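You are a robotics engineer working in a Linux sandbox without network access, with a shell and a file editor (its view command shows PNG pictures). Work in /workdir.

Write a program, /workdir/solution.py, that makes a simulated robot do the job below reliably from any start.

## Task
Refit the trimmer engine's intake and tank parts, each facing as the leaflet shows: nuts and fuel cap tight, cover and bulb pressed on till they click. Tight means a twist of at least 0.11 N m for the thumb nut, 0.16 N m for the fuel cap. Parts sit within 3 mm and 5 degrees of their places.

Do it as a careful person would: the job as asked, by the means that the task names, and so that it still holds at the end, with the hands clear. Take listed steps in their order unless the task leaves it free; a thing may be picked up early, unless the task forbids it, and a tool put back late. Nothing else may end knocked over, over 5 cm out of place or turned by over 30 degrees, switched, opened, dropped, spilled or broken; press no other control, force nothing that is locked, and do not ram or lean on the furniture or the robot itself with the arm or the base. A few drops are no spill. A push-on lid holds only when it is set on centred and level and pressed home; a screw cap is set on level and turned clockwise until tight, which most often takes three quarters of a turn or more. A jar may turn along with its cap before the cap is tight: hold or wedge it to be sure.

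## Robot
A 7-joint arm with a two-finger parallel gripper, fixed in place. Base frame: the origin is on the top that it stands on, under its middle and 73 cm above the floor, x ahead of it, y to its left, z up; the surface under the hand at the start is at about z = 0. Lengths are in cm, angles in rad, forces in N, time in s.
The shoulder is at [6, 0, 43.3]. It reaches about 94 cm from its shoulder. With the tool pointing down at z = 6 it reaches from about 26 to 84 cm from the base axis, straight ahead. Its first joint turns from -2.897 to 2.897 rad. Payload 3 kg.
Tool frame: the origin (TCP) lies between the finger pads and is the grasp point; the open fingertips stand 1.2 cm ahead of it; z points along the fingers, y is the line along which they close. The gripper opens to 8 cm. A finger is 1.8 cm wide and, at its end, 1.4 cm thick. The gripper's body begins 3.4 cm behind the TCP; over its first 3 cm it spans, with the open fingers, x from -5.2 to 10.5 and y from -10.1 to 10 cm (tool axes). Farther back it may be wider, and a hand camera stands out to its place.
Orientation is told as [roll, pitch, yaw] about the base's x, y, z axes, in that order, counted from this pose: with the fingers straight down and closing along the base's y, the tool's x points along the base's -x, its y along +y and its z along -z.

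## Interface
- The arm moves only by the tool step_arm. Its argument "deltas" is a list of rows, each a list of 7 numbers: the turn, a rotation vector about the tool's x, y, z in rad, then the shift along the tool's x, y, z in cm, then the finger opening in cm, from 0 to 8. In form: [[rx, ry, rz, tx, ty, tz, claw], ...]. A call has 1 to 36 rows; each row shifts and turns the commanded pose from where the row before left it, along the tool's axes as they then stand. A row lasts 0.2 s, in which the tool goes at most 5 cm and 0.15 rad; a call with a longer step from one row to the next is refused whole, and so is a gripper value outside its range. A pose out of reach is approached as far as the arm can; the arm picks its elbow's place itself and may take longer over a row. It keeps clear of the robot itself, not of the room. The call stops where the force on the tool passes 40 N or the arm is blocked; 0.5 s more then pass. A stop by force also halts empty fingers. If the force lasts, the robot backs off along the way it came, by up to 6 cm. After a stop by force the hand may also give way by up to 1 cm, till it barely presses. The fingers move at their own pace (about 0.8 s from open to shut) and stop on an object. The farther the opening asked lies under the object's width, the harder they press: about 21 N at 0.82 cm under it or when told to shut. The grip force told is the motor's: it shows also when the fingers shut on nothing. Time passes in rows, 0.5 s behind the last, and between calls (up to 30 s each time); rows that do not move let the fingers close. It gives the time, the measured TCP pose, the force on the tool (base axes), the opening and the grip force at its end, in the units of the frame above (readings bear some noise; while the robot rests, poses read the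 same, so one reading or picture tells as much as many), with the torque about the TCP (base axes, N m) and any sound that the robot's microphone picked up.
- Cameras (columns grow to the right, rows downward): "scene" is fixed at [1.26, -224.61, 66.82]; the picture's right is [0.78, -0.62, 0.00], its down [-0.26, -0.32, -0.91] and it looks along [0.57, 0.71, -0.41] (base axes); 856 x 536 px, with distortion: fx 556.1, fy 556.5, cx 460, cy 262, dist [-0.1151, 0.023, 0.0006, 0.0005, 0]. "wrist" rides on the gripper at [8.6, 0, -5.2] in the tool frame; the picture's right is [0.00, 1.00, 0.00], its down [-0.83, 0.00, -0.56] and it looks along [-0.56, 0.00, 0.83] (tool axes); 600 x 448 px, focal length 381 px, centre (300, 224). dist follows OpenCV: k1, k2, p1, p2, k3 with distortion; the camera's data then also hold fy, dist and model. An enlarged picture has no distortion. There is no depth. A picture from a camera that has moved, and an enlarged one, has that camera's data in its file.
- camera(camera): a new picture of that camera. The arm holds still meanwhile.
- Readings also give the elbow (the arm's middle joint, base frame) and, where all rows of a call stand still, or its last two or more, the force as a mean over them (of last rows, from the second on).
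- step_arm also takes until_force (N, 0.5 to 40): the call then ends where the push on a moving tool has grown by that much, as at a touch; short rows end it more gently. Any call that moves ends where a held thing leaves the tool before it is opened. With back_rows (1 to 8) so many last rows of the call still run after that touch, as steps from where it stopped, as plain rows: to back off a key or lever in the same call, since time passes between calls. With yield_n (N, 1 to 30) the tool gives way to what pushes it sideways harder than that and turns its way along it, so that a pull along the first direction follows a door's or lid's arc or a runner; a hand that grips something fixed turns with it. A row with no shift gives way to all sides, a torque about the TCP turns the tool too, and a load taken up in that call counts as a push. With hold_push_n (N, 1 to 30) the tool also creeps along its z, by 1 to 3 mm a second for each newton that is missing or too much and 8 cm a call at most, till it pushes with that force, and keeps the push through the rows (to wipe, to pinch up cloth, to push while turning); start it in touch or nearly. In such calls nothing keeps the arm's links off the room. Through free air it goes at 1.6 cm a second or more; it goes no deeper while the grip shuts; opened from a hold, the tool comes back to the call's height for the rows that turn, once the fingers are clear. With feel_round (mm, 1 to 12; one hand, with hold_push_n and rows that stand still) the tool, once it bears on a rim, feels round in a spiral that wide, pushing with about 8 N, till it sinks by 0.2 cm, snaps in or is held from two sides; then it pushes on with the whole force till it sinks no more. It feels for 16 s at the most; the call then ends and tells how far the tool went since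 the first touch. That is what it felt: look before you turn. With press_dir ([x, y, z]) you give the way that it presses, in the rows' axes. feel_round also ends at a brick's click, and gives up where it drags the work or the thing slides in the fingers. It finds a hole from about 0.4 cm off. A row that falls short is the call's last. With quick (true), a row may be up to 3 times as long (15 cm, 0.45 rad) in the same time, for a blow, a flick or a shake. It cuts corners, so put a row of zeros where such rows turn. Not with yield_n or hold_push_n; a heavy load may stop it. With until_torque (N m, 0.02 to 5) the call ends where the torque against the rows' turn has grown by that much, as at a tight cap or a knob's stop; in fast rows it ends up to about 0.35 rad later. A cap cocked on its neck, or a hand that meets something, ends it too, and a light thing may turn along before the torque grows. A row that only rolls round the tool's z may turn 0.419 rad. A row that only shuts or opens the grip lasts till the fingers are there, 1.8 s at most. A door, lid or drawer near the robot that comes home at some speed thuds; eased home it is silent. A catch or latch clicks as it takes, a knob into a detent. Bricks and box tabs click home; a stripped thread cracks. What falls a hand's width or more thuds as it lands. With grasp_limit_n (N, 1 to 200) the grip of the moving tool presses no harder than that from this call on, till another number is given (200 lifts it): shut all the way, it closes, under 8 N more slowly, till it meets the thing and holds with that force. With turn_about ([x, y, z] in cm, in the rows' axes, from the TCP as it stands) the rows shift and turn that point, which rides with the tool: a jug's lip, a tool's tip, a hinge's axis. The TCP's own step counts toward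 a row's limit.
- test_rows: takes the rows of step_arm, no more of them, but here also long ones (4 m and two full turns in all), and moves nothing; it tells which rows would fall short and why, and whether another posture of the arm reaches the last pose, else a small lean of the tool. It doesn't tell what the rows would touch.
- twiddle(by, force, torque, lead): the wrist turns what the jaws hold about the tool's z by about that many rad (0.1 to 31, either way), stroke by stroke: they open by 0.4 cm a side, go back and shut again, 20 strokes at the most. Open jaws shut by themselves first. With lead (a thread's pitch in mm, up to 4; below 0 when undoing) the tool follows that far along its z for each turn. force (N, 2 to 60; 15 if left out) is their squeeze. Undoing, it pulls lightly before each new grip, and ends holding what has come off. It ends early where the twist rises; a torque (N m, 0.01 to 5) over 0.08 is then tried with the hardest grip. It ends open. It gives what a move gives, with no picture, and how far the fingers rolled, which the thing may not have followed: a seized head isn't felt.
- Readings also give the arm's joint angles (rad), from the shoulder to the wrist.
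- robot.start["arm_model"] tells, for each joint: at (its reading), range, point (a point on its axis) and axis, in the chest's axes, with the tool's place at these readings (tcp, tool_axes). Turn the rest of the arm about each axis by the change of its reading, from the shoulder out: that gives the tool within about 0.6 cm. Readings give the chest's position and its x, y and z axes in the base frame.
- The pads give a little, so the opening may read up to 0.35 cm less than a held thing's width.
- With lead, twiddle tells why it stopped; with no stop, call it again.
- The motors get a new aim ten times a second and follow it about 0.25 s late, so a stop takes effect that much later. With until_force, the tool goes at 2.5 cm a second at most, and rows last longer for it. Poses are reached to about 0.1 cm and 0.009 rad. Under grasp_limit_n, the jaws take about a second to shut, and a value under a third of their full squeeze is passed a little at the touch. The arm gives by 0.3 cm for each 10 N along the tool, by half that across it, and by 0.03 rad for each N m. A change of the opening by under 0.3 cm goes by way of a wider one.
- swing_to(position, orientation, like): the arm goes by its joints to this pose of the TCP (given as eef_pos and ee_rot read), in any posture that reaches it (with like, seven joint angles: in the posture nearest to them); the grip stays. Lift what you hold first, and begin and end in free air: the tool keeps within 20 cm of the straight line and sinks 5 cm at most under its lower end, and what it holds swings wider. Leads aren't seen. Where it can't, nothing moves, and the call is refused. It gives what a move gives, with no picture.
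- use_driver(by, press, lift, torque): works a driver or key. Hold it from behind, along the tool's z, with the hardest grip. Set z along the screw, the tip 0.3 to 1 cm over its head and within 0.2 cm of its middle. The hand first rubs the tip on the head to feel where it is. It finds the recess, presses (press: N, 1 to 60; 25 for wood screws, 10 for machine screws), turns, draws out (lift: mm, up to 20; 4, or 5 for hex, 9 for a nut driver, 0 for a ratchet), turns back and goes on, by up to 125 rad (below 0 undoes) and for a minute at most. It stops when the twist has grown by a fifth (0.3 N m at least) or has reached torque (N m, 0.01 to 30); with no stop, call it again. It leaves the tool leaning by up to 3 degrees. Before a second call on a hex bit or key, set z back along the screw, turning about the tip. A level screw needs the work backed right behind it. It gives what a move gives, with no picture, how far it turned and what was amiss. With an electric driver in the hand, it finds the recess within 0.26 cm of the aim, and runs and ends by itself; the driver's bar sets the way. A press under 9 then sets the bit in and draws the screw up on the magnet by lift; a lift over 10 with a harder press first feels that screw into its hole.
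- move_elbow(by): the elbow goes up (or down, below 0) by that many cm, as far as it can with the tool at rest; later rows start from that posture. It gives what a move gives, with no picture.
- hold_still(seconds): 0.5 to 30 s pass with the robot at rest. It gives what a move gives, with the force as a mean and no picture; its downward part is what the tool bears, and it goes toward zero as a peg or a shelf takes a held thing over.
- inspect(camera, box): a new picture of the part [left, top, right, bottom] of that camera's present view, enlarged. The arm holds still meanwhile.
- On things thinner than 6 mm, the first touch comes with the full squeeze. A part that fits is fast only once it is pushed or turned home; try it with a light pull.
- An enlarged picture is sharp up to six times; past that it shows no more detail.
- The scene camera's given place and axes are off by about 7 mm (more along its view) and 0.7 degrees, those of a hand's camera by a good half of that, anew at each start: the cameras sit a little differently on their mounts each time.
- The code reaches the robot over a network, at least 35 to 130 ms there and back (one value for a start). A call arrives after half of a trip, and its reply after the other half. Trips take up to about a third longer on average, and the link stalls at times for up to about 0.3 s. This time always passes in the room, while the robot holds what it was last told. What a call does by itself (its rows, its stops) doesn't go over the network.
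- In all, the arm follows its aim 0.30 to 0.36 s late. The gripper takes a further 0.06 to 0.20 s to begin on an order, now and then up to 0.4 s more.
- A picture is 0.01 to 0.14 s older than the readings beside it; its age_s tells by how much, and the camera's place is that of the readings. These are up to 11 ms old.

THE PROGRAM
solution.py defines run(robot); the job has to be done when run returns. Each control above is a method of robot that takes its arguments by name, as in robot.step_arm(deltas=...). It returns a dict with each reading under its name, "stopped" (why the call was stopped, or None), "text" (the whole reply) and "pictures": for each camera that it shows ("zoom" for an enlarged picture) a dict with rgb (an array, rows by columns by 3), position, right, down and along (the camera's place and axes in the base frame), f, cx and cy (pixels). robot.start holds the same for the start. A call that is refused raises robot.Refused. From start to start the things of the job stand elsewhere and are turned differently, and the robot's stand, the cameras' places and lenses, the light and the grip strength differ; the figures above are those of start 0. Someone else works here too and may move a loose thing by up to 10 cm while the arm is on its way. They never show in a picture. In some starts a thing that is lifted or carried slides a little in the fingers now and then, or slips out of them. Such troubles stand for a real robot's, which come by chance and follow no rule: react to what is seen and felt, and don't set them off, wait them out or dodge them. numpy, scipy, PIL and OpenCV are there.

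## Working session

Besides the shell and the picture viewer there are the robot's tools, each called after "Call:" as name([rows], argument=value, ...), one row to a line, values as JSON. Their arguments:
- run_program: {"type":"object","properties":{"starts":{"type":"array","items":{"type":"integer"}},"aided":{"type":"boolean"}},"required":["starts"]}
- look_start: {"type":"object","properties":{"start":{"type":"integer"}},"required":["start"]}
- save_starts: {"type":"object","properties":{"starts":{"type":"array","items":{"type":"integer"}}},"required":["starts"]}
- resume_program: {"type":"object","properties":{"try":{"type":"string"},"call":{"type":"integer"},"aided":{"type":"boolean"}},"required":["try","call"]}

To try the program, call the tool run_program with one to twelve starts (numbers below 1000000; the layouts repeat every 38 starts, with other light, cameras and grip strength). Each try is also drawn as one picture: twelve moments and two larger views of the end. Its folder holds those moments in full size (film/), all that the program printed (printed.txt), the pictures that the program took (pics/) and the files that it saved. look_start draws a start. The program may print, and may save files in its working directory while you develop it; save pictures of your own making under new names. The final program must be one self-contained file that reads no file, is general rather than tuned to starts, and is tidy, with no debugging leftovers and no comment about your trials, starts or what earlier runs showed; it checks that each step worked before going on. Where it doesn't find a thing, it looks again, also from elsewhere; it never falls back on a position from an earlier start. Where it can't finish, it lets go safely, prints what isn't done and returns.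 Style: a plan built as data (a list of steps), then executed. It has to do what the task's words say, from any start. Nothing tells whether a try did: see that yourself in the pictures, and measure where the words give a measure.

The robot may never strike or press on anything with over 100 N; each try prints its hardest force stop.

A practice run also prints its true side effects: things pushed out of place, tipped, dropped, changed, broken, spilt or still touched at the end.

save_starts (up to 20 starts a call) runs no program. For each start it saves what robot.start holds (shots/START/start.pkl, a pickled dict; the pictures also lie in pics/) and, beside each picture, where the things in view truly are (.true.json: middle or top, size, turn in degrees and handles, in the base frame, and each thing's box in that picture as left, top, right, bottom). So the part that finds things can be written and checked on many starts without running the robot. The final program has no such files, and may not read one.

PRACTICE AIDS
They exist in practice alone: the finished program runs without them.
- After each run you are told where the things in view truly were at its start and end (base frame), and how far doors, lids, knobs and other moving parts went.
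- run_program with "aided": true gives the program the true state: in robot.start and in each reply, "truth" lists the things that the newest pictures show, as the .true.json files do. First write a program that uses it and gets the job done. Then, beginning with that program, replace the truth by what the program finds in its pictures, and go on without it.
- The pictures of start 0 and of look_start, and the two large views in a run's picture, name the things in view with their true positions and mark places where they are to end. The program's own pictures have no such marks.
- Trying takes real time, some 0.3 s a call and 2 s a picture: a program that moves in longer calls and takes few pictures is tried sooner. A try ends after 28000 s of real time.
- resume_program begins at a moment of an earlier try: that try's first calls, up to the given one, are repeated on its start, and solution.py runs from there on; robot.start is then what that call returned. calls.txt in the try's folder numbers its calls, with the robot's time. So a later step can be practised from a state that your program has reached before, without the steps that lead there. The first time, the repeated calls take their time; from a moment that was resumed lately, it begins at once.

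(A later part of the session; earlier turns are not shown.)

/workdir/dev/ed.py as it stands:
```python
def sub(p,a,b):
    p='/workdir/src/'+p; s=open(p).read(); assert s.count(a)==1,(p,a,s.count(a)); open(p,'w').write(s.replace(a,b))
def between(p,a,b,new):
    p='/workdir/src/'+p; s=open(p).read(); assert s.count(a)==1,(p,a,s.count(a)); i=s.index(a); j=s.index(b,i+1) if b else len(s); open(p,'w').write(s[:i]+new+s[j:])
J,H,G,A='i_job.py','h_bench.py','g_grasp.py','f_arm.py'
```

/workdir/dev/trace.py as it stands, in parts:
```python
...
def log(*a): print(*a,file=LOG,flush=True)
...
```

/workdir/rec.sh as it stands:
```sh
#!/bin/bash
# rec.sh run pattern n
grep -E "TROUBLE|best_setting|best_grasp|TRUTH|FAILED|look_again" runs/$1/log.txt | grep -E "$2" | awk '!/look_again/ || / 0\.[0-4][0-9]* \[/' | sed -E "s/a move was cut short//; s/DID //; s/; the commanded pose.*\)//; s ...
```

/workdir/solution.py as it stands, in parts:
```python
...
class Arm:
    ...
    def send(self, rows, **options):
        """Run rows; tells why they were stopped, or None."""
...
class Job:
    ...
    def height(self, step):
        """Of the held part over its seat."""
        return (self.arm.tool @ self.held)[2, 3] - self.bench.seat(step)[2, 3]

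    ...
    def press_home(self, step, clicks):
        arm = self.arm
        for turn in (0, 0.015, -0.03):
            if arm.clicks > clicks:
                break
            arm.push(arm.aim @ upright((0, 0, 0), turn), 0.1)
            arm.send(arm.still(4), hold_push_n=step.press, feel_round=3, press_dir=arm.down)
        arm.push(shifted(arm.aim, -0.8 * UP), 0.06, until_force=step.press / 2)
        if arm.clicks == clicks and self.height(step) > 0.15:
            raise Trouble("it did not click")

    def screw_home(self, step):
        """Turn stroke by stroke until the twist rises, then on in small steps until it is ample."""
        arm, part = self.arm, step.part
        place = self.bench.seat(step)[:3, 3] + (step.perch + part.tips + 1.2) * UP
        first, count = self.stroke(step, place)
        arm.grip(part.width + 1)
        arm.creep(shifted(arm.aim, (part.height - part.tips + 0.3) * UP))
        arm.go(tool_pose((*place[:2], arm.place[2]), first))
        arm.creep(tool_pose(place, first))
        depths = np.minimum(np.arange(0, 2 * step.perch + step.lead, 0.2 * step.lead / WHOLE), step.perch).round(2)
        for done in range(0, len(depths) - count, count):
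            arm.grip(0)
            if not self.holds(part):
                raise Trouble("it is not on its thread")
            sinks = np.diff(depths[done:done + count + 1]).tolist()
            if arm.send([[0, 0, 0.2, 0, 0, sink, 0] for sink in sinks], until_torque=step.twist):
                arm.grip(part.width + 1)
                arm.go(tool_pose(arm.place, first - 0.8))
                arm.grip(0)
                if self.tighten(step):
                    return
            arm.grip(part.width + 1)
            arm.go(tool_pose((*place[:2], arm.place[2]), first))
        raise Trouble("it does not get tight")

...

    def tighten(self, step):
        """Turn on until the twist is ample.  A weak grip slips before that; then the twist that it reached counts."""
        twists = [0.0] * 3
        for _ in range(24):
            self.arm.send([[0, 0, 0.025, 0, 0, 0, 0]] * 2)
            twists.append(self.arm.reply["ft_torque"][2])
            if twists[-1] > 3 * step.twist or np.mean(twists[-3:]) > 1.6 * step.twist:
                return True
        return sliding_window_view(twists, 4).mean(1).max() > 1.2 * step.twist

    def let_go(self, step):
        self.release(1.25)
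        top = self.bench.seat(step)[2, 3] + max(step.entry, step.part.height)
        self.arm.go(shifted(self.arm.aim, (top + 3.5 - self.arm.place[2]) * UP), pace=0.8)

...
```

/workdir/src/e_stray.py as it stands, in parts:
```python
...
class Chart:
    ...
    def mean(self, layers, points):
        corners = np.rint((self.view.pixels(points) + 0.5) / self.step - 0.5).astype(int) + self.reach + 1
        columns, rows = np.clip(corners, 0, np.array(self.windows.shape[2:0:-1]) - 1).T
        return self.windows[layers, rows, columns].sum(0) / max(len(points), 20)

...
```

Call:
resume_program(try="037_start31", call=281, aided=true)

```text
start 31: the program ran to its end; ended at 1135 s after 476 calls; force stops 0; side effects: none; picture: runs/039_start31/film.png
truly, at the start (base frame, cm): intake gasket middle [38.0, -15.0, 3.1], turned 45.0 degrees; spacer block middle [37.5, 0.0, 2.0], turned 45.0 degrees; carburettor middle [29.2, -7.9, 2.6], turned 45.0 degrees; choke plate middle [44.2, -8.8, 3.8], turned 45.0 degrees; air box middle [25.5, 4.2, 1.9], turned 45.0 degrees; air filter middle [68.9, 30.8, 2.2], turned 45.0 degrees; fuel strainer middle [83.4, 30.4, 2.5], turned 45.0 degrees; thumb nut middle [73.2, 20.2, 2.1], turned 45.0 degrees; thumb nut middle [77.4, 24.4, 2.1], turned 45.0 degrees; filter cover middle [61.5, 38.9, 2.6], turned 45.0 degrees; fuel cap middle [77.8, 38.2, 2.7], turned 45.0 degrees; primer bulb middle [71.1, 44.9, 2.6], turned 45.0 degrees; leaflet middle [34.6, 43.9, 13.3], turned 52.0 degrees; trimmer engine middle [50.4, 16.8, 9.5], turned 45.0 degrees; brown work board middle [50.9, 15.6, 1.5], turned 45.0 degrees
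truly, at the end (base frame, cm): intake gasket middle [46.1, 20.3, 11.1], turned 46.0 degrees; spacer block middle [46.2, 20.3, 11.9], turned 45.0 degrees; carburettor middle [46.4, 20.1, 14.1], turned 45.0 degrees; choke plate middle [34.5, -13.9, 2.0], turned -62.0 degrees; air box middle [25.5, 4.2, 1.9], turned 45.0 degrees; air filter middle [68.9, 30.8, 2.2], turned 45.0 degrees; fuel strainer middle [83.4, 30.4, 2.5], turned 45.0 degrees; thumb nut middle [73.2, 20.2, 2.1], turned 45.0 degrees; thumb nut middle [77.4, 24.4, 2.1], turned 45.0 degrees; filter cover middle [61.5, 38.9, 2.6], turned 45.0 degrees; fuel cap middle [77.8, 38.2, 2.7], turned 45.0 degrees; primer bulb middle [71.1, 44.9, 2.6], turned 45.0 degrees; trimmer engine middle [50.4, 16.8, 9.5], turned 45.0 degrees; brown work board middle [50.9, 15.6, 1.5], turned 45.0 degrees; leaflet middle [34.6, 43.9, 13.3], turned 52.0 degrees
carburettor: a move was cut short (stopped in row 16: the held thing left the tool; the commanded pose is now the measured one)
```

```bash
cd /workdir; ./rec.sh 039_start31 "carb|choke" 16 | cut -c1-105; grep "SEE spot choke" runs/038_start31/log.txt | head -12 | awk '$7>0.45' | cut -c1-100
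```

```text
TRUTH [(0,[-19.0,-15.5,-8.3])] ~ [43.45,-3.92,1.16] yaw 60 tilt 0
grasp choke  w1.35 play1.6 [46.5,-6.8,5.3] yaw2.15 roll0.00 lean-0.80
setting choke  [29.2,-8.0,6.8] yaw-1.57 roll0.00 lean1.50 part [29.24,-3.95,3.22] yaw -90 tilt 48
TRUTH [(0,[-19.0,-15.5,-8.3])] ~ [43.47,-3.95,1.16] yaw 61 tilt 0
grasp carburettor  w5.40 play1.6 [43.5,-3.9,3.4] yaw-0.51 roll-0.00 lean-0.00
SEE spot choke plate pic 22 0.67 [43.537 -2.247  2.94 ] yaw -57.0 tilt 0.0
SEE spot choke plate pic 23 0.47 [43.543 -2.264  1.138] yaw -57.3 tilt 0.0
SEE spot choke plate pic 118 0.68 [43.529 -2.235  2.94 ] yaw -57.0 tilt 0.0
```

```bash
cd /workdir && cat src/*.py > solution.py && cp -r src dev/src_v4 && wc solution.py && awk 'length>120{print "long", FNR}' solution.py; (python3 -m pyflakes solution.py || true) 2>&1 | head; python3 - <<'E'
import ast,re,collections
s=open('/workdir/solution.py').read(); t=ast.parse(s)
words=collections.Counter(re.findall(r'[A-Za-z_]\w*',s))
names=[n.name for n in ast.walk(t) if isinstance(n,(ast.FunctionDef,ast.ClassDef))]+[n.id for n in ast.walk(t) if isinstance(n,ast.Name) and isinstance(n.ctx,ast.Store)]+[a.asname or a.name for n in ast.walk(t) if isinstance(n,(ast.Import,ast.ImportFrom)) for a in n.names]
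print('unused:',sorted({n for n in names if words[n]<2}))
for f in ast.walk(t):
    if isinstance(f,ast.FunctionDef):
        st={n.id for n in ast.walk(f) if isinstance(n,ast.Name) and isinstance(n.ctx,ast.Store)}|{a.arg for a in f.args.args}; ld={n.id for n in ast.walk(f) if isinstance(n,ast.Name) and isinstance(n.ctx,ast.Load)}
        if st-ld-{'_','self'}: print(f.name,st-ld-{'_','self'})
E
grep -nE "open\(|pickle|truth|print\(|trial|debug|TODO" solution.py; sed -n '/^def raking_grasps/,/^def settings/p' solution.py
```

```text
 1826 10538 88161 solution.py
python3.13: No module named pyflakes
unused: ['run']
edges {'eye'}
1805:                print(f"{step.part.name}: {trouble}")
1823:        print("All parts are fitted.")
1826:        print(f"Stopped: {trouble}. Not done: {', '.join(left)}.")
def raking_grasps(part, frame, room):
    """Poses in which a fingertip of the open hand stands behind a part, or on it, to rake it out of a corner."""
    for angle in np.arange(0, WHOLE, np.pi / 12):
        track = upright(apply(frame, part.middle), angle)
        way, points = RAKE * track[:3, 0], wire(part.bulk, inverse(track) @ frame)
        if min(room.left(part.bulk, shifted(frame, by + 0.1 * UP)) for by in np.linspace(way / 4, way, 4)) < -0.1:
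            continue
        freedom = room.distances(apply(track, [(RAKE, 0, 5)]))[0]
        back, top = points[:, 0].min() - 0.25, points[:, 2].max()
        crest = points[points[:, 2] > top - 0.15, :2]
        spots = [(1.2, back, 0), *((0.7, back, aside) for aside in (0, -0.6, 0.6)),
                 *((-0.1, *some.mean(0)) for some in (crest, crest[crest[:, 0] >= np.median(crest[:, 0])]))]
        for quarter, lean, roll, finger in product(range(4), np.arange(-3, 6) / 5, np.arange(-3, 4) / 5, (0, 2)):
            tool = tool_pose((0, 0, 0), quarter * np.pi / 2, lean, roll)
            tip = wire([fingers(8)[finger]], tool)
            for bite, along, aside in spots:
                low = tip[tip[:, 2] < tip[:, 2].min() + abs(bite)]
                place = along - low[:, 0].max(), aside - low[:, 1].mean(), top - bite - low[:, 2].min()
                cost = 0.5 * (abs(lean) + abs(aside) - bite - freedom) + abs(roll) + 2 * (bite < 0)
                yield cost, Grasp(inverse(frame) @ track @ shifted(tool, place), 7.6, rake=tuple(way), presses=bite < 0)


def settings(part, grasp):
```

```bash
cd /workdir && cat dev/tw.py | head -12; for r in runs/037_* runs/031_*; do echo -n "$(grep -cE "heard.*(snap|click)" $r/log.txt) "; done; echo; python3 dev/tw.py 'runs/037_start3[0235]' 2>&1 | cut -c1-150 | head -12
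```

```text
import glob,re,sys,numpy as np
for f in sorted(glob.glob('/workdir/runs/'+sys.argv[1]+'/log.txt')):
    L=open(f).read().split('\n'); out=[]; G=[]
    for i,l in enumerate(L):
        if l.startswith('DID tighten'):
            T=[];j=i-1
            while L[j].startswith('    .'):
                m=re.search(r'T \[(.*?)\] g (\S+) (\S+)',L[j])
                if float(m[3])<3: break
                T.append(float(m[1].split(',')[2])); G.append(float(m[3])); j-=1
            T=T[::-1]; out.append(f"{l.split()[3]} n={len(T)} max={max(T):.2f} m3={np.convolve(T,np.ones(3)/3,'valid').max():.2f}")
    print(f.split('/')[-2],round(np.median(G),1) if G else '',' | '.join(out[:5]))
2 1 2 2 2 2 2 2 2 2 2 2 2 2 2 2 2 2 2 2 
```

```bash
cd /workdir && python3 dev/tw.py '037_*' | cut -c1-150
```

```text
037_start30 25.0 nut n=25 max=0.16 m3=0.14 | nut n=25 max=0.16 m3=0.15 | nut n=25 max=0.18 m3=0.15 | cap n=4 max=0.33 m3=0.29
037_start31 30.6 cap n=5 max=0.29 m3=0.26
037_start32 33.0 nut n=14 max=0.24 m3=0.20 | nut n=10 max=0.19 m3=0.18 | cap n=5 max=0.31 m3=0.28
037_start33 34.0 nut n=10 max=0.22 m3=0.18 | nut n=7 max=0.19 m3=0.18 | cap n=4 max=0.27 m3=0.26
037_start34 36.1 nut n=10 max=0.20 m3=0.19 | nut n=12 max=0.19 m3=0.18 | cap n=4 max=0.29 m3=0.27
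037_start35 37.0 nut n=21 max=0.26 m3=0.18 | nut n=10 max=0.30 m3=0.19 | cap n=4 max=0.30 m3=0.27
037_start36 21.0 nut n=25 max=0.20 m3=0.17 | nut n=25 max=0.18 m3=0.17 | cap n=4 max=0.31 m3=0.29
037_start37 24.0 nut n=25 max=0.18 m3=0.17 | nut n=25 max=0.17 m3=0.15
037_start4 43.1 nut n=9 max=0.21 m3=0.18 | nut n=8 max=0.26 m3=0.19 | cap n=4 max=0.30 m3=0.26
037_start8 32.1 nut n=20 max=0.20 m3=0.18 | nut n=23 max=0.25 m3=0.18 | cap n=4 max=0.30 m3=0.27
```

```bash
cd /workdir && cat > dev/tw2.py <<'E'
import glob,re,sys,numpy as np
for f in sorted(glob.glob('/workdir/runs/'+sys.argv[1]+'/log.txt')):
    L=open(f).read().split('\n'); R=re.compile(r'T \[(.*?)\] g (\S+) (\S+)')
    free=[float(m[1].split(',')[2]) for m in map(R.search,L) if m and float(m[2])>7.9]
    for i,l in enumerate(L):
        if l.startswith('DID tighten thumb'):
            T=[];j=i-1
            while L[j].startswith('    .'):
                m=R.search(L[j])
                if float(m[3])<3: break
                T.append(float(m[1].split(',')[2])); g=m[3]; j-=1
            T=np.array(T[::-1])
            if len(T)>=25: print(f.split('/')[-2],g,f'bias {np.mean(free):.3f} sd {np.std(free):.3f} plateau {T[9:].mean():.3f}',*( [(T*100).round().astype(int).tolist()] if len(sys.argv)>2 else []))
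E
python3 dev/tw2.py '037_start30' v | sed 's/, /,/g'; python3 dev/tw2.py '0[23][01789]_*' | awk '{print $2,$NF}' | sort -n | tr '\n' ';'
```

```text
037_start30 25.0 bias 0.001 sd 0.021 plateau 0.076 [-2,-4,-2,7,12,13,14,13,12,11,10,5,5,8,7,8,3,0,1,1,11,10,12,13,16]
037_start30 24.9 bias 0.001 sd 0.021 plateau 0.087 [-3,7,10,6,0,3,-2,2,10,15,12,14,16,15,9,9,1,3,-1,-1,-2,8,11,15,15]
037_start30 25.0 bias 0.001 sd 0.021 plateau 0.068 [1,13,10,14,13,18,13,11,12,10,7,9,0,1,1,-4,3,9,12,16,12,12,10,8,3]
20.5 0.084;20.8 0.083;21.1 0.072;21.1 0.099;21.4 0.085;21.7 0.081;21.7 0.085;21.7 0.097;21.8 0.075;21.8 0.076;21.9 0.069;22.0 0.070;22.1 0.098;22.2 0.069;22.2 0.085;22.3 0.053;22.3 0.094;22.4 0.072;22.4 0.086;22.4 0.093;22.8 0.083;23.2 0.088;23.6 0.091;24.2 0.075;24.9 0.087;25.0 0.068;25.0 0.076;25.0 0.105;25.4 0.093;25.8 0.069;25.9 0.101;26.4 0.094;27.3 0.092;27.9 0.083;27.9 0.090;28.3 0.096;
```

```bash
cd /workdir && grep -n "twiddle" dev/*.py dev/src_v1/*.py | cut -c1-170 | head; grep -l "twiddle" runs/*/calls.txt | head; grep -rhi "hardest\|twist" runs/00*/printed.txt runs/01*/printed.txt 2>/dev/null | cut -c1-330 | head -5
```

```text
dev/exp6.py:19:            arm.note(robot.twiddle(by=20,force=15,torque=.14,lead=1.0)); arm.adopt(); arm.opening=arm.gap
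dev/exp7.py:10:        arm.note(robot.twiddle(by=1.5,force=15,torque=t,lead=.8)); arm.adopt(); arm.opening=arm.gap; log(t); yaw()
dev/exp8.py:14:        arm.note(robot.twiddle(by=31,force=15,torque=.18,lead=.8)); arm.adopt(); arm.opening=arm.gap
runs/014_start6/calls.txt
runs/015_start6/calls.txt
runs/016_start6/calls.txt
runs/017_start6/calls.txt
runs/018_start6/calls.txt
runs/020_start6/calls.txt
```

```bash
cd /workdir && grep -hiE "rolled" runs/01[4-8]_start6/*.txt runs/020_start6/*.txt | sed -E 's/.*( g [0-9.]+ [0-9.]+)/\1/' | cut -c1-300 | head -7
```

```text
 g 2.48 0.1 q [1.32, 0.35, -0.76, 2.47, 0.59, 0.48, 2.06] el 8.1 ['fingers rolled: 18.5', 'strokes: 7']
 g 2.48 0.1 q [1.28, 0.35, -0.73, 2.48, 0.58, 0.46, 2.07] el 8.0 ['fingers rolled: 15.708', 'strokes: 6']
 g 2.45 0.0 q [1.16, 0.31, -0.62, 2.48, 0.49, 0.43, 1.87] el 6.4 ['fingers rolled: 2.95', 'strokes: 3', 'stopped: the twist at the wrist rose to the torque asked for']
 g 2.49 0.0 q [0.72, 0.26, -0.22, 2.5, 0.14, 0.39, 0.47] el 2.1 ['fingers rolled: 1.501', 'strokes: 2']
 g 2.53 0.1 q [0.87, 0.27, -0.35, 2.5, 0.24, 0.39, 1.89] el 3.5 ['fingers rolled: 1.501', 'strokes: 2']
 g 2.53 0.0 q [0.73, 0.26, -0.22, 2.5, 0.15, 0.39, 1.36] el 2.3 ['fingers rolled: 1.501', 'strokes: 2']
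 g 2.53 0.0 q [1.18, 0.32, -0.63, 2.48, 0.46, 0.44, 1.59] el 6.8 ['fingers rolled: 1.501', 'strokes: 2']
```

```bash
cd /workdir/dev && cat > e_now.py <<'E'
from ed import *
between(J,'    def tighten(','    def let_go(','''    def tighten(self, step):
        """Turn on until the twist is ample or the fingers only slip; gives the twist that was reached."""
        twists = [0.0] * 3
        for _ in range(24):
            self.arm.send([[0, 0, 0.025, 0, 0, 0, 0]] * 2)
            twists.append(self.arm.reply["ft_torque"][2])
            if np.mean(twists[-3:]) > 1.6 * step.twist:
                return np.mean(twists[-3:])
            if twists[-1] > 3 * step.twist:
                return twists[-1]
        return sliding_window_view(twists, 4).mean(1).max()

''')
sub(J,'''                if self.tighten(step):
                    return
''','''                twist = self.tighten(step)
                if twist > 1.2 * step.twist:
                    print(f"{part.name}: tight at {twist:.2f} N m")
                    return
''')
sub(J,'''        if arm.clicks == clicks and self.height(step) > 0.15:
''','''        if arm.clicks > clicks:
            print(f"{step.part.name}: clicked")
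        elif self.height(step) > 0.15:
''')
E
python3 e_now.py; cd ..; cat src/*.py > solution.py; python3 -c "import solution; print(len(solution.PLAN))"; rm -rf __pycache__; md5sum solution.py
```

```text
12
5a3c1592e80bfa849a4814b4c9ddaa84  solution.py
```

Call:
run_program(starts=[1001,2047,3105,4212,5333,6420,7581,8666,9740,10859])

```text
start 1001: the program ran to its end; ended at 998 s after 541 calls; force stops 0; side effects: none; picture: runs/040_start1001/film.png
truly, at the start (base frame, cm): intake gasket middle [38.0, -15.0, 3.1], turned 45.0 degrees; spacer block middle [37.5, 0.0, 2.0], turned 45.0 degrees; carburettor middle [29.2, -7.9, 2.6], turned 45.0 degrees; choke plate middle [44.2, -8.8, 3.8], turned 45.0 degrees; air box middle [25.5, 4.2, 1.9], turned 45.0 degrees; air filter middle [68.9, 30.8, 2.2], turned 45.0 degrees; fuel strainer middle [83.4, 30.4, 2.5], turned 45.0 degrees; thumb nut middle [73.2, 20.2, 2.1], turned 45.0 degrees; thumb nut middle [77.4, 24.4, 2.1], turned 45.0 degrees; filter cover middle [61.5, 38.9, 2.6], turned 45.0 degrees; fuel cap middle [77.8, 38.2, 2.7], turned 45.0 degrees; primer bulb middle [71.1, 44.9, 2.6], turned 45.0 degrees; trimmer engine middle [50.4, 16.8, 9.5], turned 45.0 degrees; brown work board middle [50.9, 15.6, 1.5], turned 45.0 degrees
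truly, at the end (base frame, cm): spacer block middle [46.1, 20.3, 12.0], turned 45.0 degrees; carburettor middle [46.3, 20.2, 14.1], turned 45.0 degrees; air box middle [46.1, 20.3, 16.7], turned 44.0 degrees; filter cover middle [46.1, 20.3, 18.2], turned 45.0 degrees; fuel cap middle [54.2, 8.2, 11.1], turned 49.0 degrees; primer bulb middle [58.8, 12.7, 11.4], turned 60.0 degrees; trimmer engine middle [50.3, 16.8, 9.5], turned 45.0 degrees; brown work board middle [50.9, 15.6, 1.5], turned 45.0 degrees; leaflet middle [33.2, 43.6, 13.3], turned 47.0 degrees
thumb nut: tight at 0.18 N m
thumb nut: tight at 0.21 N m
filter cover: clicked
primer bulb: clicked
fuel cap: tight at 0.28 N m
All parts are fitted.

start 2047: the program ran to its end; ended at 1118 s after 626 calls; force stops 0; side effects: none; picture: runs/040_start2047/film.png
truly, at the start (base frame, cm): intake gasket middle [38.0, -15.0, 3.1], turned 45.0 degrees; spacer block middle [37.5, 0.0, 2.0], turned 45.0 degrees; carburettor middle [29.2, -7.9, 2.6], turned 45.0 degrees; choke plate middle [44.2, -8.8, 3.8], turned 45.0 degrees; air box middle [25.5, 4.2, 1.9], turned 45.0 degrees; air filter middle [68.9, 30.8, 2.2], turned 45.0 degrees; fuel strainer middle [83.4, 30.4, 2.5], turned 45.0 degrees; thumb nut middle [73.2, 20.2, 2.1], turned 45.0 degrees; thumb nut middle [77.4, 24.4, 2.1], turned 45.0 degrees; filter cover middle [61.5, 38.9, 2.6], turned 45.0 degrees; fuel cap middle [77.8, 38.2, 2.7], turned 45.0 degrees; primer bulb middle [71.1, 44.9, 2.6], turned 45.0 degrees
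truly, at the end (base frame, cm): spacer block middle [46.2, 20.2, 12.0], turned 45.0 degrees; carburettor middle [46.4, 20.1, 14.1], turned 45.0 degrees; air box middle [46.1, 20.3, 16.7], turned 45.0 degrees; filter cover middle [46.1, 20.3, 18.3], turned 45.0 degrees; fuel cap middle [54.3, 8.2, 11.1], turned 50.0 degrees; primer bulb middle [58.8, 12.7, 11.4], turned 35.0 degrees; trimmer engine middle [50.4, 16.8, 9.5], turned 45.0 degrees; brown work board middle [50.9, 15.6, 1.5], turned 45.0 degrees; leaflet middle [34.8, 43.1, 13.3], turned 44.0 degrees
air box: a move was cut short (stopped in row 7: the held thing left the tool; the commanded pose is now the measured one)
thumb nut: tight at 0.18 N m
thumb nut: tight at 0.18 N m
filter cover: clicked
primer bulb: clicked
fuel cap: tight at 0.28 N m
All parts are fitted.

start 3105: the program ran to its end; ended at 1112 s after 630 calls; force stops 0; side effects: none; picture: runs/040_start3105/film.png
truly, at the start (base frame, cm): intake gasket middle [38.0, -15.0, 3.1], turned 45.0 degrees; spacer block middle [37.5, 0.0, 2.0], turned 45.0 degrees; carburettor middle [29.2, -7.9, 2.6], turned 45.0 degrees; choke plate middle [44.2, -8.8, 3.8], turned 45.0 degrees; air box middle [25.5, 4.2, 1.9], turned 45.0 degrees; air filter middle [68.9, 30.8, 2.2], turned 45.0 degrees; fuel strainer middle [83.4, 30.4, 2.5], turned 45.0 degrees; thumb nut middle [73.2, 20.2, 2.1], turned 45.0 degrees; thumb nut middle [77.4, 24.4, 2.1], turned 45.0 degrees; filter cover middle [61.5, 38.9, 2.6], turned 45.0 degrees; fuel cap middle [77.8, 38.2, 2.7], turned 45.0 degrees; primer bulb middle [71.1, 44.9, 2.6], turned 45.0 degrees; trimmer engine middle [50.4, 16.8, 9.5], turned 45.0 degrees; leaflet middle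 [30.5, 38.9, 13.3], turned 43.0 degrees; brown work board middle [50.9, 15.6, 1.5], turned 45.0 degrees
truly, at the end (base frame, cm): spacer block middle [46.1, 20.3, 12.0], turned 45.0 degrees; carburettor middle [46.3, 20.1, 14.1], turned 44.0 degrees; air box middle [46.1, 20.4, 16.7], turned 44.0 degrees; filter cover middle [46.1, 20.4, 18.2], turned 44.0 degrees; fuel cap middle [54.2, 8.2, 11.1], turned 49.0 degrees; primer bulb middle [58.8, 12.7, 11.4], turned 59.0 degrees; trimmer engine middle [50.3, 16.8, 9.5], turned 45.0 degrees; brown work board middle [50.9, 15.6, 1.5], turned 45.0 degrees; leaflet middle [30.5, 38.9, 13.3], turned 43.0 degrees
thumb nut: tight at 0.20 N m
thumb nut: tight at 0.21 N m
filter cover: a move was cut short (stopped in row 9: the held thing left the tool; the commanded pose is now the measured one)
filter cover: clicked
primer bulb: clicked
fuel cap: tight at 0.28 N m
All parts are fitted.

start 4212: the program ran to its end; ended at 981 s after 544 calls; force stops 0; side effects: none; picture: runs/040_start4212/film.png
truly, at the start (base frame, cm): intake gasket middle [38.0, -15.0, 3.1], turned 45.0 degrees; spacer block middle [37.5, 0.0, 2.0], turned 45.0 degrees; carburettor middle [29.2, -7.9, 2.6], turned 45.0 degrees; choke plate middle [44.2, -8.8, 3.8], turned 45.0 degrees; air box middle [25.5, 4.2, 1.9], turned 45.0 degrees; air filter middle [68.9, 30.8, 2.2], turned 45.0 degrees; fuel strainer middle [83.4, 30.4, 2.5], turned 45.0 degrees; thumb nut middle [73.2, 20.2, 2.1], turned 45.0 degrees; thumb nut middle [77.4, 24.4, 2.1], turned 45.0 degrees; filter cover middle [61.5, 38.9, 2.6], turned 45.0 degrees; fuel cap middle [77.8, 38.2, 2.7], turned 45.0 degrees; trimmer engine middle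 [50.4, 16.8, 9.5], turned 45.0 degrees; brown work board middle [50.9, 15.6, 1.5], turned 45.0 degrees
truly, at the end (base frame, cm): spacer block middle [46.1, 20.2, 12.0], turned 44.0 degrees; carburettor middle [46.3, 20.1, 14.1], turned 44.0 degrees; air box middle [46.1, 20.4, 16.7], turned 44.0 degrees; filter cover middle [46.1, 20.4, 18.3], turned 44.0 degrees; fuel cap middle [54.2, 8.2, 11.1], turned 50.0 degrees; primer bulb middle [58.7, 12.7, 11.4], turned 60.0 degrees; trimmer engine middle [50.3, 16.8, 9.5], turned 45.0 degrees; brown work board middle [50.9, 15.6, 1.5], turned 45.0 degrees; leaflet middle [30.5, 40.1, 13.3], turned 54.0 degrees
truly, parts that move: white mailer left front ear turns from 90 (shut) to 0 (open) degrees: -0 at the start, -0 to -0 on the way, -0 at the end; white mailer front wall turns from 90 (shut) to 0 (open) degrees: 0 at the start, 0 to 0 on the way, 0 at the end; white mailer left inner wall turns from 90 (shut) to 0 (open) degrees: -0 at the start, -0 to -0 on the way, -0 at the end
thumb nut: tight at 0.20 N m
thumb nut: tight at 0.20 N m
filter cover: clicked
primer bulb: clicked
fuel cap: tight at 0.29 N m
All parts are fitted.

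start 5333: the program ran to its end; ended at 1119 s after 646 calls; force stops 0; side effects: none; picture: runs/040_start5333/film.png
truly, at the start (base frame, cm): intake gasket middle [38.0, -15.0, 3.1], turned 45.0 degrees; spacer block middle [37.5, 0.0, 2.0], turned 45.0 degrees; carburettor middle [29.2, -7.9, 2.6], turned 45.0 degrees; choke plate middle [44.2, -8.8, 3.8], turned 45.0 degrees; air box middle [25.5, 4.2, 1.9], turned 45.0 degrees; air filter middle [68.9, 30.8, 2.2], turned 45.0 degrees; fuel strainer middle [83.4, 30.4, 2.5], turned 45.0 degrees; thumb nut middle [73.2, 20.2, 2.1], turned 45.0 degrees; thumb nut middle [77.4, 24.4, 2.1], turned 45.0 degrees; filter cover middle [61.5, 38.9, 2.6], turned 45.0 degrees; fuel cap middle [77.8, 38.2, 2.7], turned 45.0 degrees; primer bulb middle [71.1, 44.9, 2.6], turned 45.0 degrees; trimmer engine middle [50.4, 16.8, 9.5], turned 45.0 degrees; brown work board middle [50.9, 15.6, 1.5], turned 45.0 degrees; leaflet middle [33.2, 43.6, 13.3], turned 47.0 degrees
truly, at the end (base frame, cm): spacer block middle [46.1, 20.3, 12.0], turned 45.0 degrees; carburettor middle [46.2, 20.1, 14.1], turned 45.0 degrees; air box middle [46.2, 20.3, 16.7], turned 44.0 degrees; filter cover middle [46.2, 20.3, 18.3], turned 45.0 degrees; fuel cap middle [54.2, 8.2, 11.1], turned 47.0 degrees; primer bulb middle [58.8, 12.7, 11.4], turned 60.0 degrees; trimmer engine middle [50.3, 16.8, 9.5], turned 45.0 degrees; brown work board middle [50.9, 15.6, 1.5], turned 45.0 degrees; leaflet middle [33.2, 43.6, 13.3], turned 47.0 degrees
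truly, parts that move: white mailer left front ear turns from 90 (shut) to 0 (open) degrees: -0 at the start, -0 to -0 on the way, -0 at the end; white mailer front wall turns from 90 (shut) to 0 (open) degrees: 0 at the start, 0 to 0 on the way, 0 at the end
thumb nut: tight at 0.19 N m
thumb nut: a move was cut short (stopped in row 15: the held thing left the tool; the commanded pose is now the measured one)
thumb nut: tight at 0.19 N m
filter cover: clicked
primer bulb: clicked
fuel cap: tight at 0.26 N m
All parts are fitted.

start 6420: the program ran to its end; ended at 990 s after 533 calls; force stops 0; side effects: none; picture: runs/040_start6420/film.png
truly, at the start (base frame, cm): intake gasket middle [38.0, -15.0, 3.1], turned 45.0 degrees; spacer block middle [37.5, 0.0, 2.0], turned 45.0 degrees; carburettor middle [29.2, -7.9, 2.6], turned 45.0 degrees; choke plate middle [44.2, -8.8, 3.8], turned 45.0 degrees; air box middle [25.5, 4.2, 1.9], turned 45.0 degrees; air filter middle [68.9, 30.8, 2.2], turned 45.0 degrees; fuel strainer middle [83.4, 30.4, 2.5], turned 45.0 degrees; thumb nut middle [73.2, 20.2, 2.1], turned 45.0 degrees; thumb nut middle [77.4, 24.4, 2.1], turned 45.0 degrees; filter cover middle [61.5, 38.9, 2.6], turned 45.0 degrees; fuel cap middle [77.8, 38.2, 2.7], turned 45.0 degrees; primer bulb middle [71.1, 44.9, 2.6], turned 45.0 degrees; trimmer engine middle [50.4, 16.8, 9.5], turned 45.0 degrees; brown work board middle [50.9, 15.6, 1.5], turned 45.0 degrees; leaflet middle [29.9, 39.9, 13.3], turned 46.0 degrees
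truly, at the end (base frame, cm): spacer block middle [46.1, 20.3, 12.0], turned 45.0 degrees; carburettor middle [46.3, 20.1, 14.1], turned 45.0 degrees; air box middle [46.1, 20.4, 16.7], turned 44.0 degrees; filter cover middle [46.1, 20.4, 18.2], turned 44.0 degrees; fuel cap middle [54.2, 8.2, 11.1], turned 47.0 degrees; primer bulb middle [58.8, 12.7, 11.4], turned 59.0 degrees; trimmer engine middle [50.3, 16.8, 9.5], turned 45.0 degrees; brown work board middle [50.9, 15.6, 1.5], turned 45.0 degrees; leaflet middle [29.9, 39.9, 13.3], turned 46.0 degrees
thumb nut: tight at 0.19 N m
thumb nut: tight at 0.19 N m
filter cover: clicked
primer bulb: clicked
fuel cap: tight at 0.31 N m
All parts are fitted.

start 7581: the program ran to its end; ended at 1106 s after 628 calls; force stops 0; side effects: none; picture: runs/040_start7581/film.png
truly, at the start (base frame, cm): intake gasket middle [38.0, -15.0, 3.1], turned 45.0 degrees; spacer block middle [37.5, 0.0, 2.0], turned 45.0 degrees; carburettor middle [29.2, -7.9, 2.6], turned 45.0 degrees; choke plate middle [44.2, -8.8, 3.8], turned 45.0 degrees; air box middle [25.5, 4.2, 1.9], turned 45.0 degrees; air filter middle [68.9, 30.8, 2.2], turned 45.0 degrees; fuel strainer middle [83.4, 30.4, 2.5], turned 45.0 degrees; thumb nut middle [73.2, 20.2, 2.1], turned 45.0 degrees; thumb nut middle [77.4, 24.4, 2.1], turned 45.0 degrees; filter cover middle [61.5, 38.9, 2.6], turned 45.0 degrees; fuel cap middle [77.8, 38.2, 2.7], turned 45.0 degrees; primer bulb middle [71.1, 44.9, 2.6], turned 45.0 degrees; trimmer engine middle [50.4, 16.8, 9.5], turned 45.0 degrees; brown work board middle [50.9, 15.6, 1.5], turned 45.0 degrees
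truly, at the end (base frame, cm): spacer block middle [46.1, 20.2, 12.0], turned 45.0 degrees; carburettor middle [46.3, 20.0, 14.1], turned 45.0 degrees; air box middle [46.1, 20.3, 16.7], turned 45.0 degrees; filter cover middle [46.1, 20.3, 18.3], turned 45.0 degrees; fuel cap middle [54.2, 8.1, 11.1], turned 48.0 degrees; primer bulb middle [58.7, 12.6, 11.4], turned 60.0 degrees; trimmer engine middle [50.3, 16.7, 9.5], turned 45.0 degrees; brown work board middle [50.9, 15.6, 1.5], turned 45.0 degrees; leaflet middle [35.4, 45.4, 13.3], turned 40.0 degrees
thumb nut: a move was cut short (stopped in row 10: the held thing left the tool; the commanded pose is now the measured one)
thumb nut: tight at 0.18 N m
thumb nut: tight at 0.20 N m
filter cover: clicked
primer bulb: clicked
fuel cap: tight at 0.27 N m
All parts are fitted.

start 8666: the program ran to its end; ended at 978 s after 547 calls; force stops 0; side effects: none; picture: runs/040_start8666/film.png
truly, at the start (base frame, cm): intake gasket middle [38.0, -15.0, 3.1], turned 45.0 degrees; spacer block middle [37.5, 0.0, 2.0], turned 45.0 degrees; carburettor middle [29.2, -7.9, 2.6], turned 45.0 degrees; choke plate middle [44.2, -8.8, 3.8], turned 45.0 degrees; air box middle [25.5, 4.2, 1.9], turned 45.0 degrees; air filter middle [68.9, 30.8, 2.2], turned 45.0 degrees; fuel strainer middle [83.4, 30.4, 2.5], turned 45.0 degrees; thumb nut middle [73.2, 20.2, 2.1], turned 45.0 degrees; thumb nut middle [77.4, 24.4, 2.1], turned 45.0 degrees; filter cover middle [61.5, 38.9, 2.6], turned 45.0 degrees; fuel cap middle [77.8, 38.2, 2.7], turned 45.0 degrees; primer bulb middle [71.1, 44.9, 2.6], turned 45.0 degrees; leaflet middle [24.5, 36.9, 13.3], turned 60.0 degrees
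truly, at the end (base frame, cm): spacer block middle [46.1, 20.3, 12.0], turned 44.0 degrees; carburettor middle [46.3, 20.1, 14.1], turned 44.0 degrees; air box middle [46.2, 20.3, 16.7], turned 44.0 degrees; filter cover middle [46.2, 20.3, 18.3], turned 43.0 degrees; fuel cap middle [54.3, 8.2, 11.1], turned 49.0 degrees; primer bulb middle [58.8, 12.7, 11.4], turned 60.0 degrees; trimmer engine middle [50.4, 16.8, 9.5], turned 45.0 degrees; brown work board middle [50.9, 15.6, 1.5], turned 45.0 degrees; leaflet middle [24.5, 36.9, 13.3], turned 60.0 degrees
truly, parts that move: white mailer left front ear turns from 90 (shut) to 0 (open) degrees: -0 at the start, -0 to -0 on the way, -0 at the end; white mailer front wall turns from 90 (shut) to 0 (open) degrees: 0 at the start, 0 to 0 on the way, 0 at the end; white mailer left inner wall turns from 90 (shut) to 0 (open) degrees: -0 at the start, -0 to -0 on the way, -0 at the end
thumb nut: tight at 0.21 N m
thumb nut: tight at 0.18 N m
filter cover: clicked
primer bulb: clicked
fuel cap: tight at 0.26 N m
All parts are fitted.

start 9740: the program ran to its end; ended at 1092 s after 667 calls; force stops 0; side effects: none; picture: runs/040_start9740/film.png
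truly, at the start (base frame, cm): intake gasket middle [38.0, -15.0, 3.1], turned 45.0 degrees; spacer block middle [37.5, 0.0, 2.0], turned 45.0 degrees; carburettor middle [29.2, -7.9, 2.6], turned 45.0 degrees; choke plate middle [44.2, -8.8, 3.8], turned 45.0 degrees; air box middle [25.5, 4.2, 1.9], turned 45.0 degrees; air filter middle [68.9, 30.8, 2.2], turned 45.0 degrees; fuel strainer middle [83.4, 30.4, 2.5], turned 45.0 degrees; thumb nut middle [73.2, 20.2, 2.1], turned 45.0 degrees; thumb nut middle [77.4, 24.4, 2.1], turned 45.0 degrees; filter cover middle [61.5, 38.9, 2.6], turned 45.0 degrees; fuel cap middle [77.8, 38.2, 2.7], turned 45.0 degrees; primer bulb middle [71.1, 44.9, 2.6], turned 45.0 degrees; trimmer engine middle [50.4, 16.8, 9.5], turned 45.0 degrees; brown work board middle [50.9, 15.6, 1.5], turned 45.0 degrees
truly, at the end (base frame, cm): spacer block middle [46.1, 20.3, 12.0], turned 45.0 degrees; carburettor middle [46.4, 20.1, 14.1], turned 45.0 degrees; air box middle [46.2, 20.4, 16.7], turned 45.0 degrees; filter cover middle [46.2, 20.4, 18.3], turned 45.0 degrees; fuel cap middle [54.3, 8.2, 11.1], turned 48.0 degrees; primer bulb middle [58.8, 12.7, 11.4], turned 60.0 degrees; trimmer engine middle [50.4, 16.8, 9.5], turned 45.0 degrees; brown work board middle [50.9, 15.6, 1.5], turned 45.0 degrees; leaflet middle [28.7, 33.5, 13.3], turned 49.0 degrees
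thumb nut: tight at 0.16 N m
thumb nut: tight at 0.15 N m
air filter: a move was cut short (stopped in row 17: the held thing left the tool; the commanded pose is now the measured one)
filter cover: clicked
primer bulb: clicked
fuel cap: tight at 0.28 N m
All parts are fitted.

start 10859: the program ran to its end; ended at 1152 s after 705 calls; force stops 0; side effects: none; picture: runs/040_start10859/film.png
truly, at the start (base frame, cm): intake gasket middle [38.0, -15.0, 3.1], turned 45.0 degrees; spacer block middle [37.5, 0.0, 2.0], turned 45.0 degrees; carburettor middle [29.2, -7.9, 2.6], turned 45.0 degrees; choke plate middle [44.2, -8.8, 3.8], turned 45.0 degrees; air box middle [25.5, 4.2, 1.9], turned 45.0 degrees; air filter middle [68.9, 30.8, 2.2], turned 45.0 degrees; fuel strainer middle [83.4, 30.4, 2.5], turned 45.0 degrees; thumb nut middle [73.2, 20.2, 2.1], turned 45.0 degrees; thumb nut middle [77.4, 24.4, 2.1], turned 45.0 degrees; filter cover middle [61.5, 38.9, 2.6], turned 45.0 degrees; fuel cap middle [77.8, 38.2, 2.7], turned 45.0 degrees; trimmer engine middle [50.4, 16.8, 9.5], turned 45.0 degrees
truly, at the end (base frame, cm): spacer block middle [46.1, 20.3, 12.0], turned 45.0 degrees; carburettor middle [46.4, 20.1, 14.1], turned 45.0 degrees; air box middle [46.1, 20.4, 16.7], turned 45.0 degrees; filter cover middle [46.1, 20.4, 18.2], turned 45.0 degrees; fuel cap middle [54.2, 8.2, 11.1], turned 50.0 degrees; primer bulb middle [58.8, 12.7, 11.4], turned 59.0 degrees; trimmer engine middle [50.3, 16.8, 9.5], turned 45.0 degrees; brown work board middle [50.9, 15.6, 1.5], turned 45.0 degrees; leaflet middle [32.3, 43.4, 13.3], turned 35.0 degrees
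truly, parts that move: white mailer left front ear turns from 90 (shut) to 0 (open) degrees: -0 at the start, -0 to -0 on the way, -0 at the end; white mailer front wall turns from 90 (shut) to 0 (open) degrees: 0 at the start, 0 to 0 on the way, 0 at the end
thumb nut: tight at 0.18 N m
thumb nut: tight at 0.18 N m
air filter: it is not where it was last seen
filter cover: clicked
primer bulb: clicked
fuel cap: tight at 0.26 N m
All parts are fitted.
```

```bash
cd /workdir; ls runs/040_start9740 runs/040_start9740/film; ls runs/040_start9740/pics | wc -l; ls runs/040_start9740/pics | tail -4
```

```text
runs/040_start9740:
calls.txt
film
film.png
pics
printed.txt
solution.py

runs/040_start9740/film:
00_0s.png
01_39s.png
02_75s.png
03_106s.png
04_162s.png
05_244s.png
06_344s.png
07_487s.png
08_679s.png
09_796s.png
10_933s.png
11_1092s.png
362
684_zoom.json
684_zoom.png
716_zoom.json
716_zoom.png
```

View /workdir/runs/040_start9740/film.png

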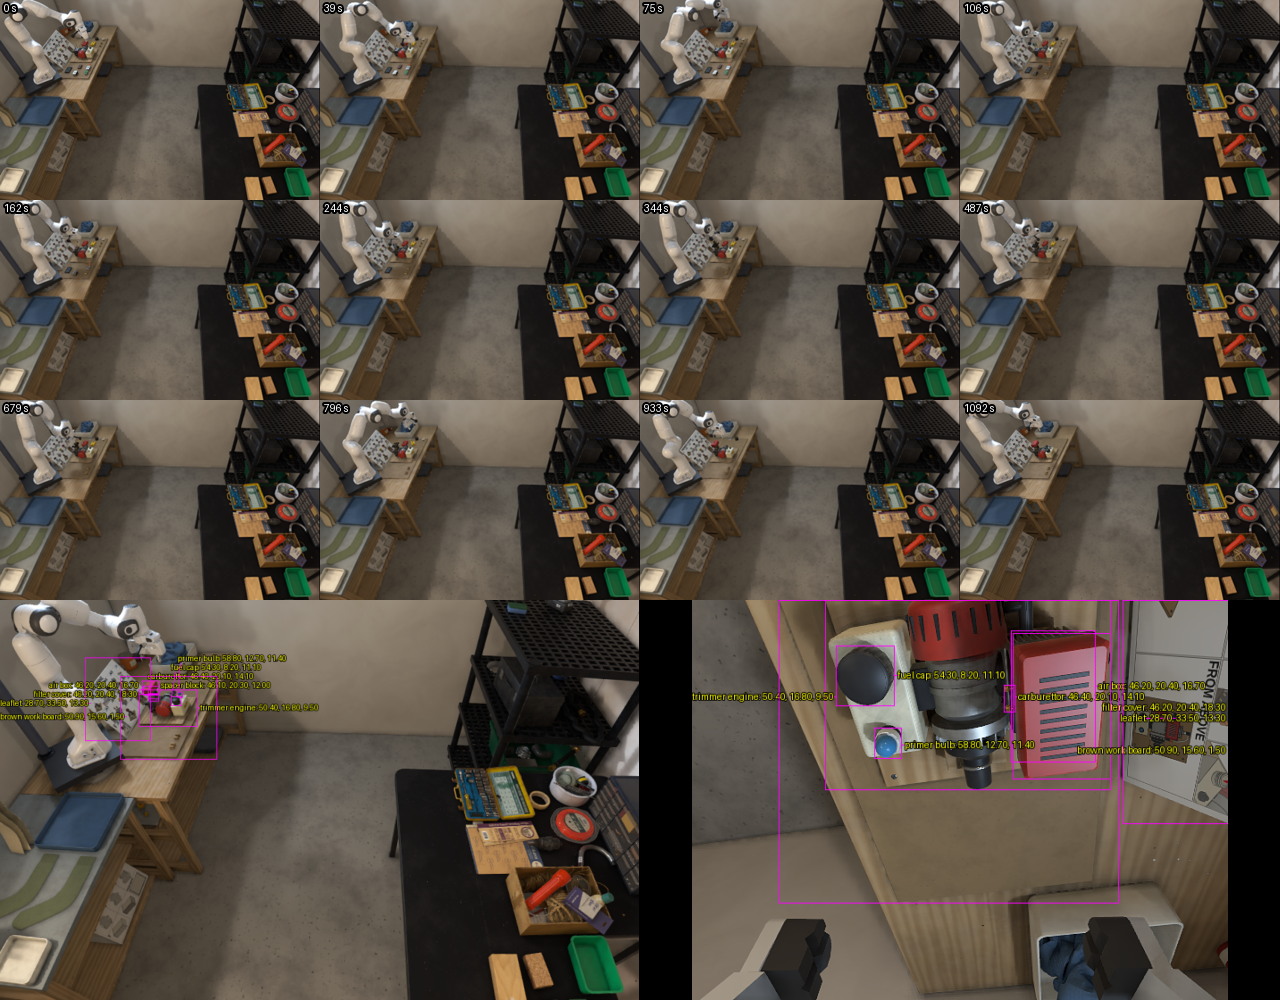

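```bash
cd /workdir && cat > dev/fin.py <<'E'
import glob,cv2,numpy as np,sys
rows=[]
for d in sorted(glob.glob(f'/workdir/runs/{sys.argv[1]}_*')):
    C=[l.split()[-1] for l in open(d+'/calls.txt') if l[0].isdigit()]
    Z=sorted(glob.glob(d+'/pics/*_zoom.png'),key=lambda p:int(p.split('/')[-1].split('_')[0])); I=[i for i,c in enumerate(C) if c=='inspect']
    S=[z for z,i in zip(Z,I) if C[i+1]=='test_rows' and C[i-3:i]==['step_arm']*3]; print(d[-10:],len(Z)==len(I),len(S),end='; ')
    ims=[cv2.resize(cv2.imread(z),(160,120),interpolation=cv2.INTER_AREA) for z in S[:12]]; ims+=[0*ims[0]]*(12-len(ims))
    r=np.hstack(ims); cv2.putText(r,d.split('start')[-1],(2,12),0,.45,(0,255,255)); rows.append(r)
cv2.imwrite('/workdir/pics/m.png',np.vstack(rows))
E
python3 dev/fin.py 040
```

```text
_start1001 True 12; start10859 True 12; _start2047 True 12; _start3105 True 12; _start4212 True 12; _start5333 True 12; _start6420 True 12; _start7581 True 12; _start8666 True 12; _start9740 True 12; 
```

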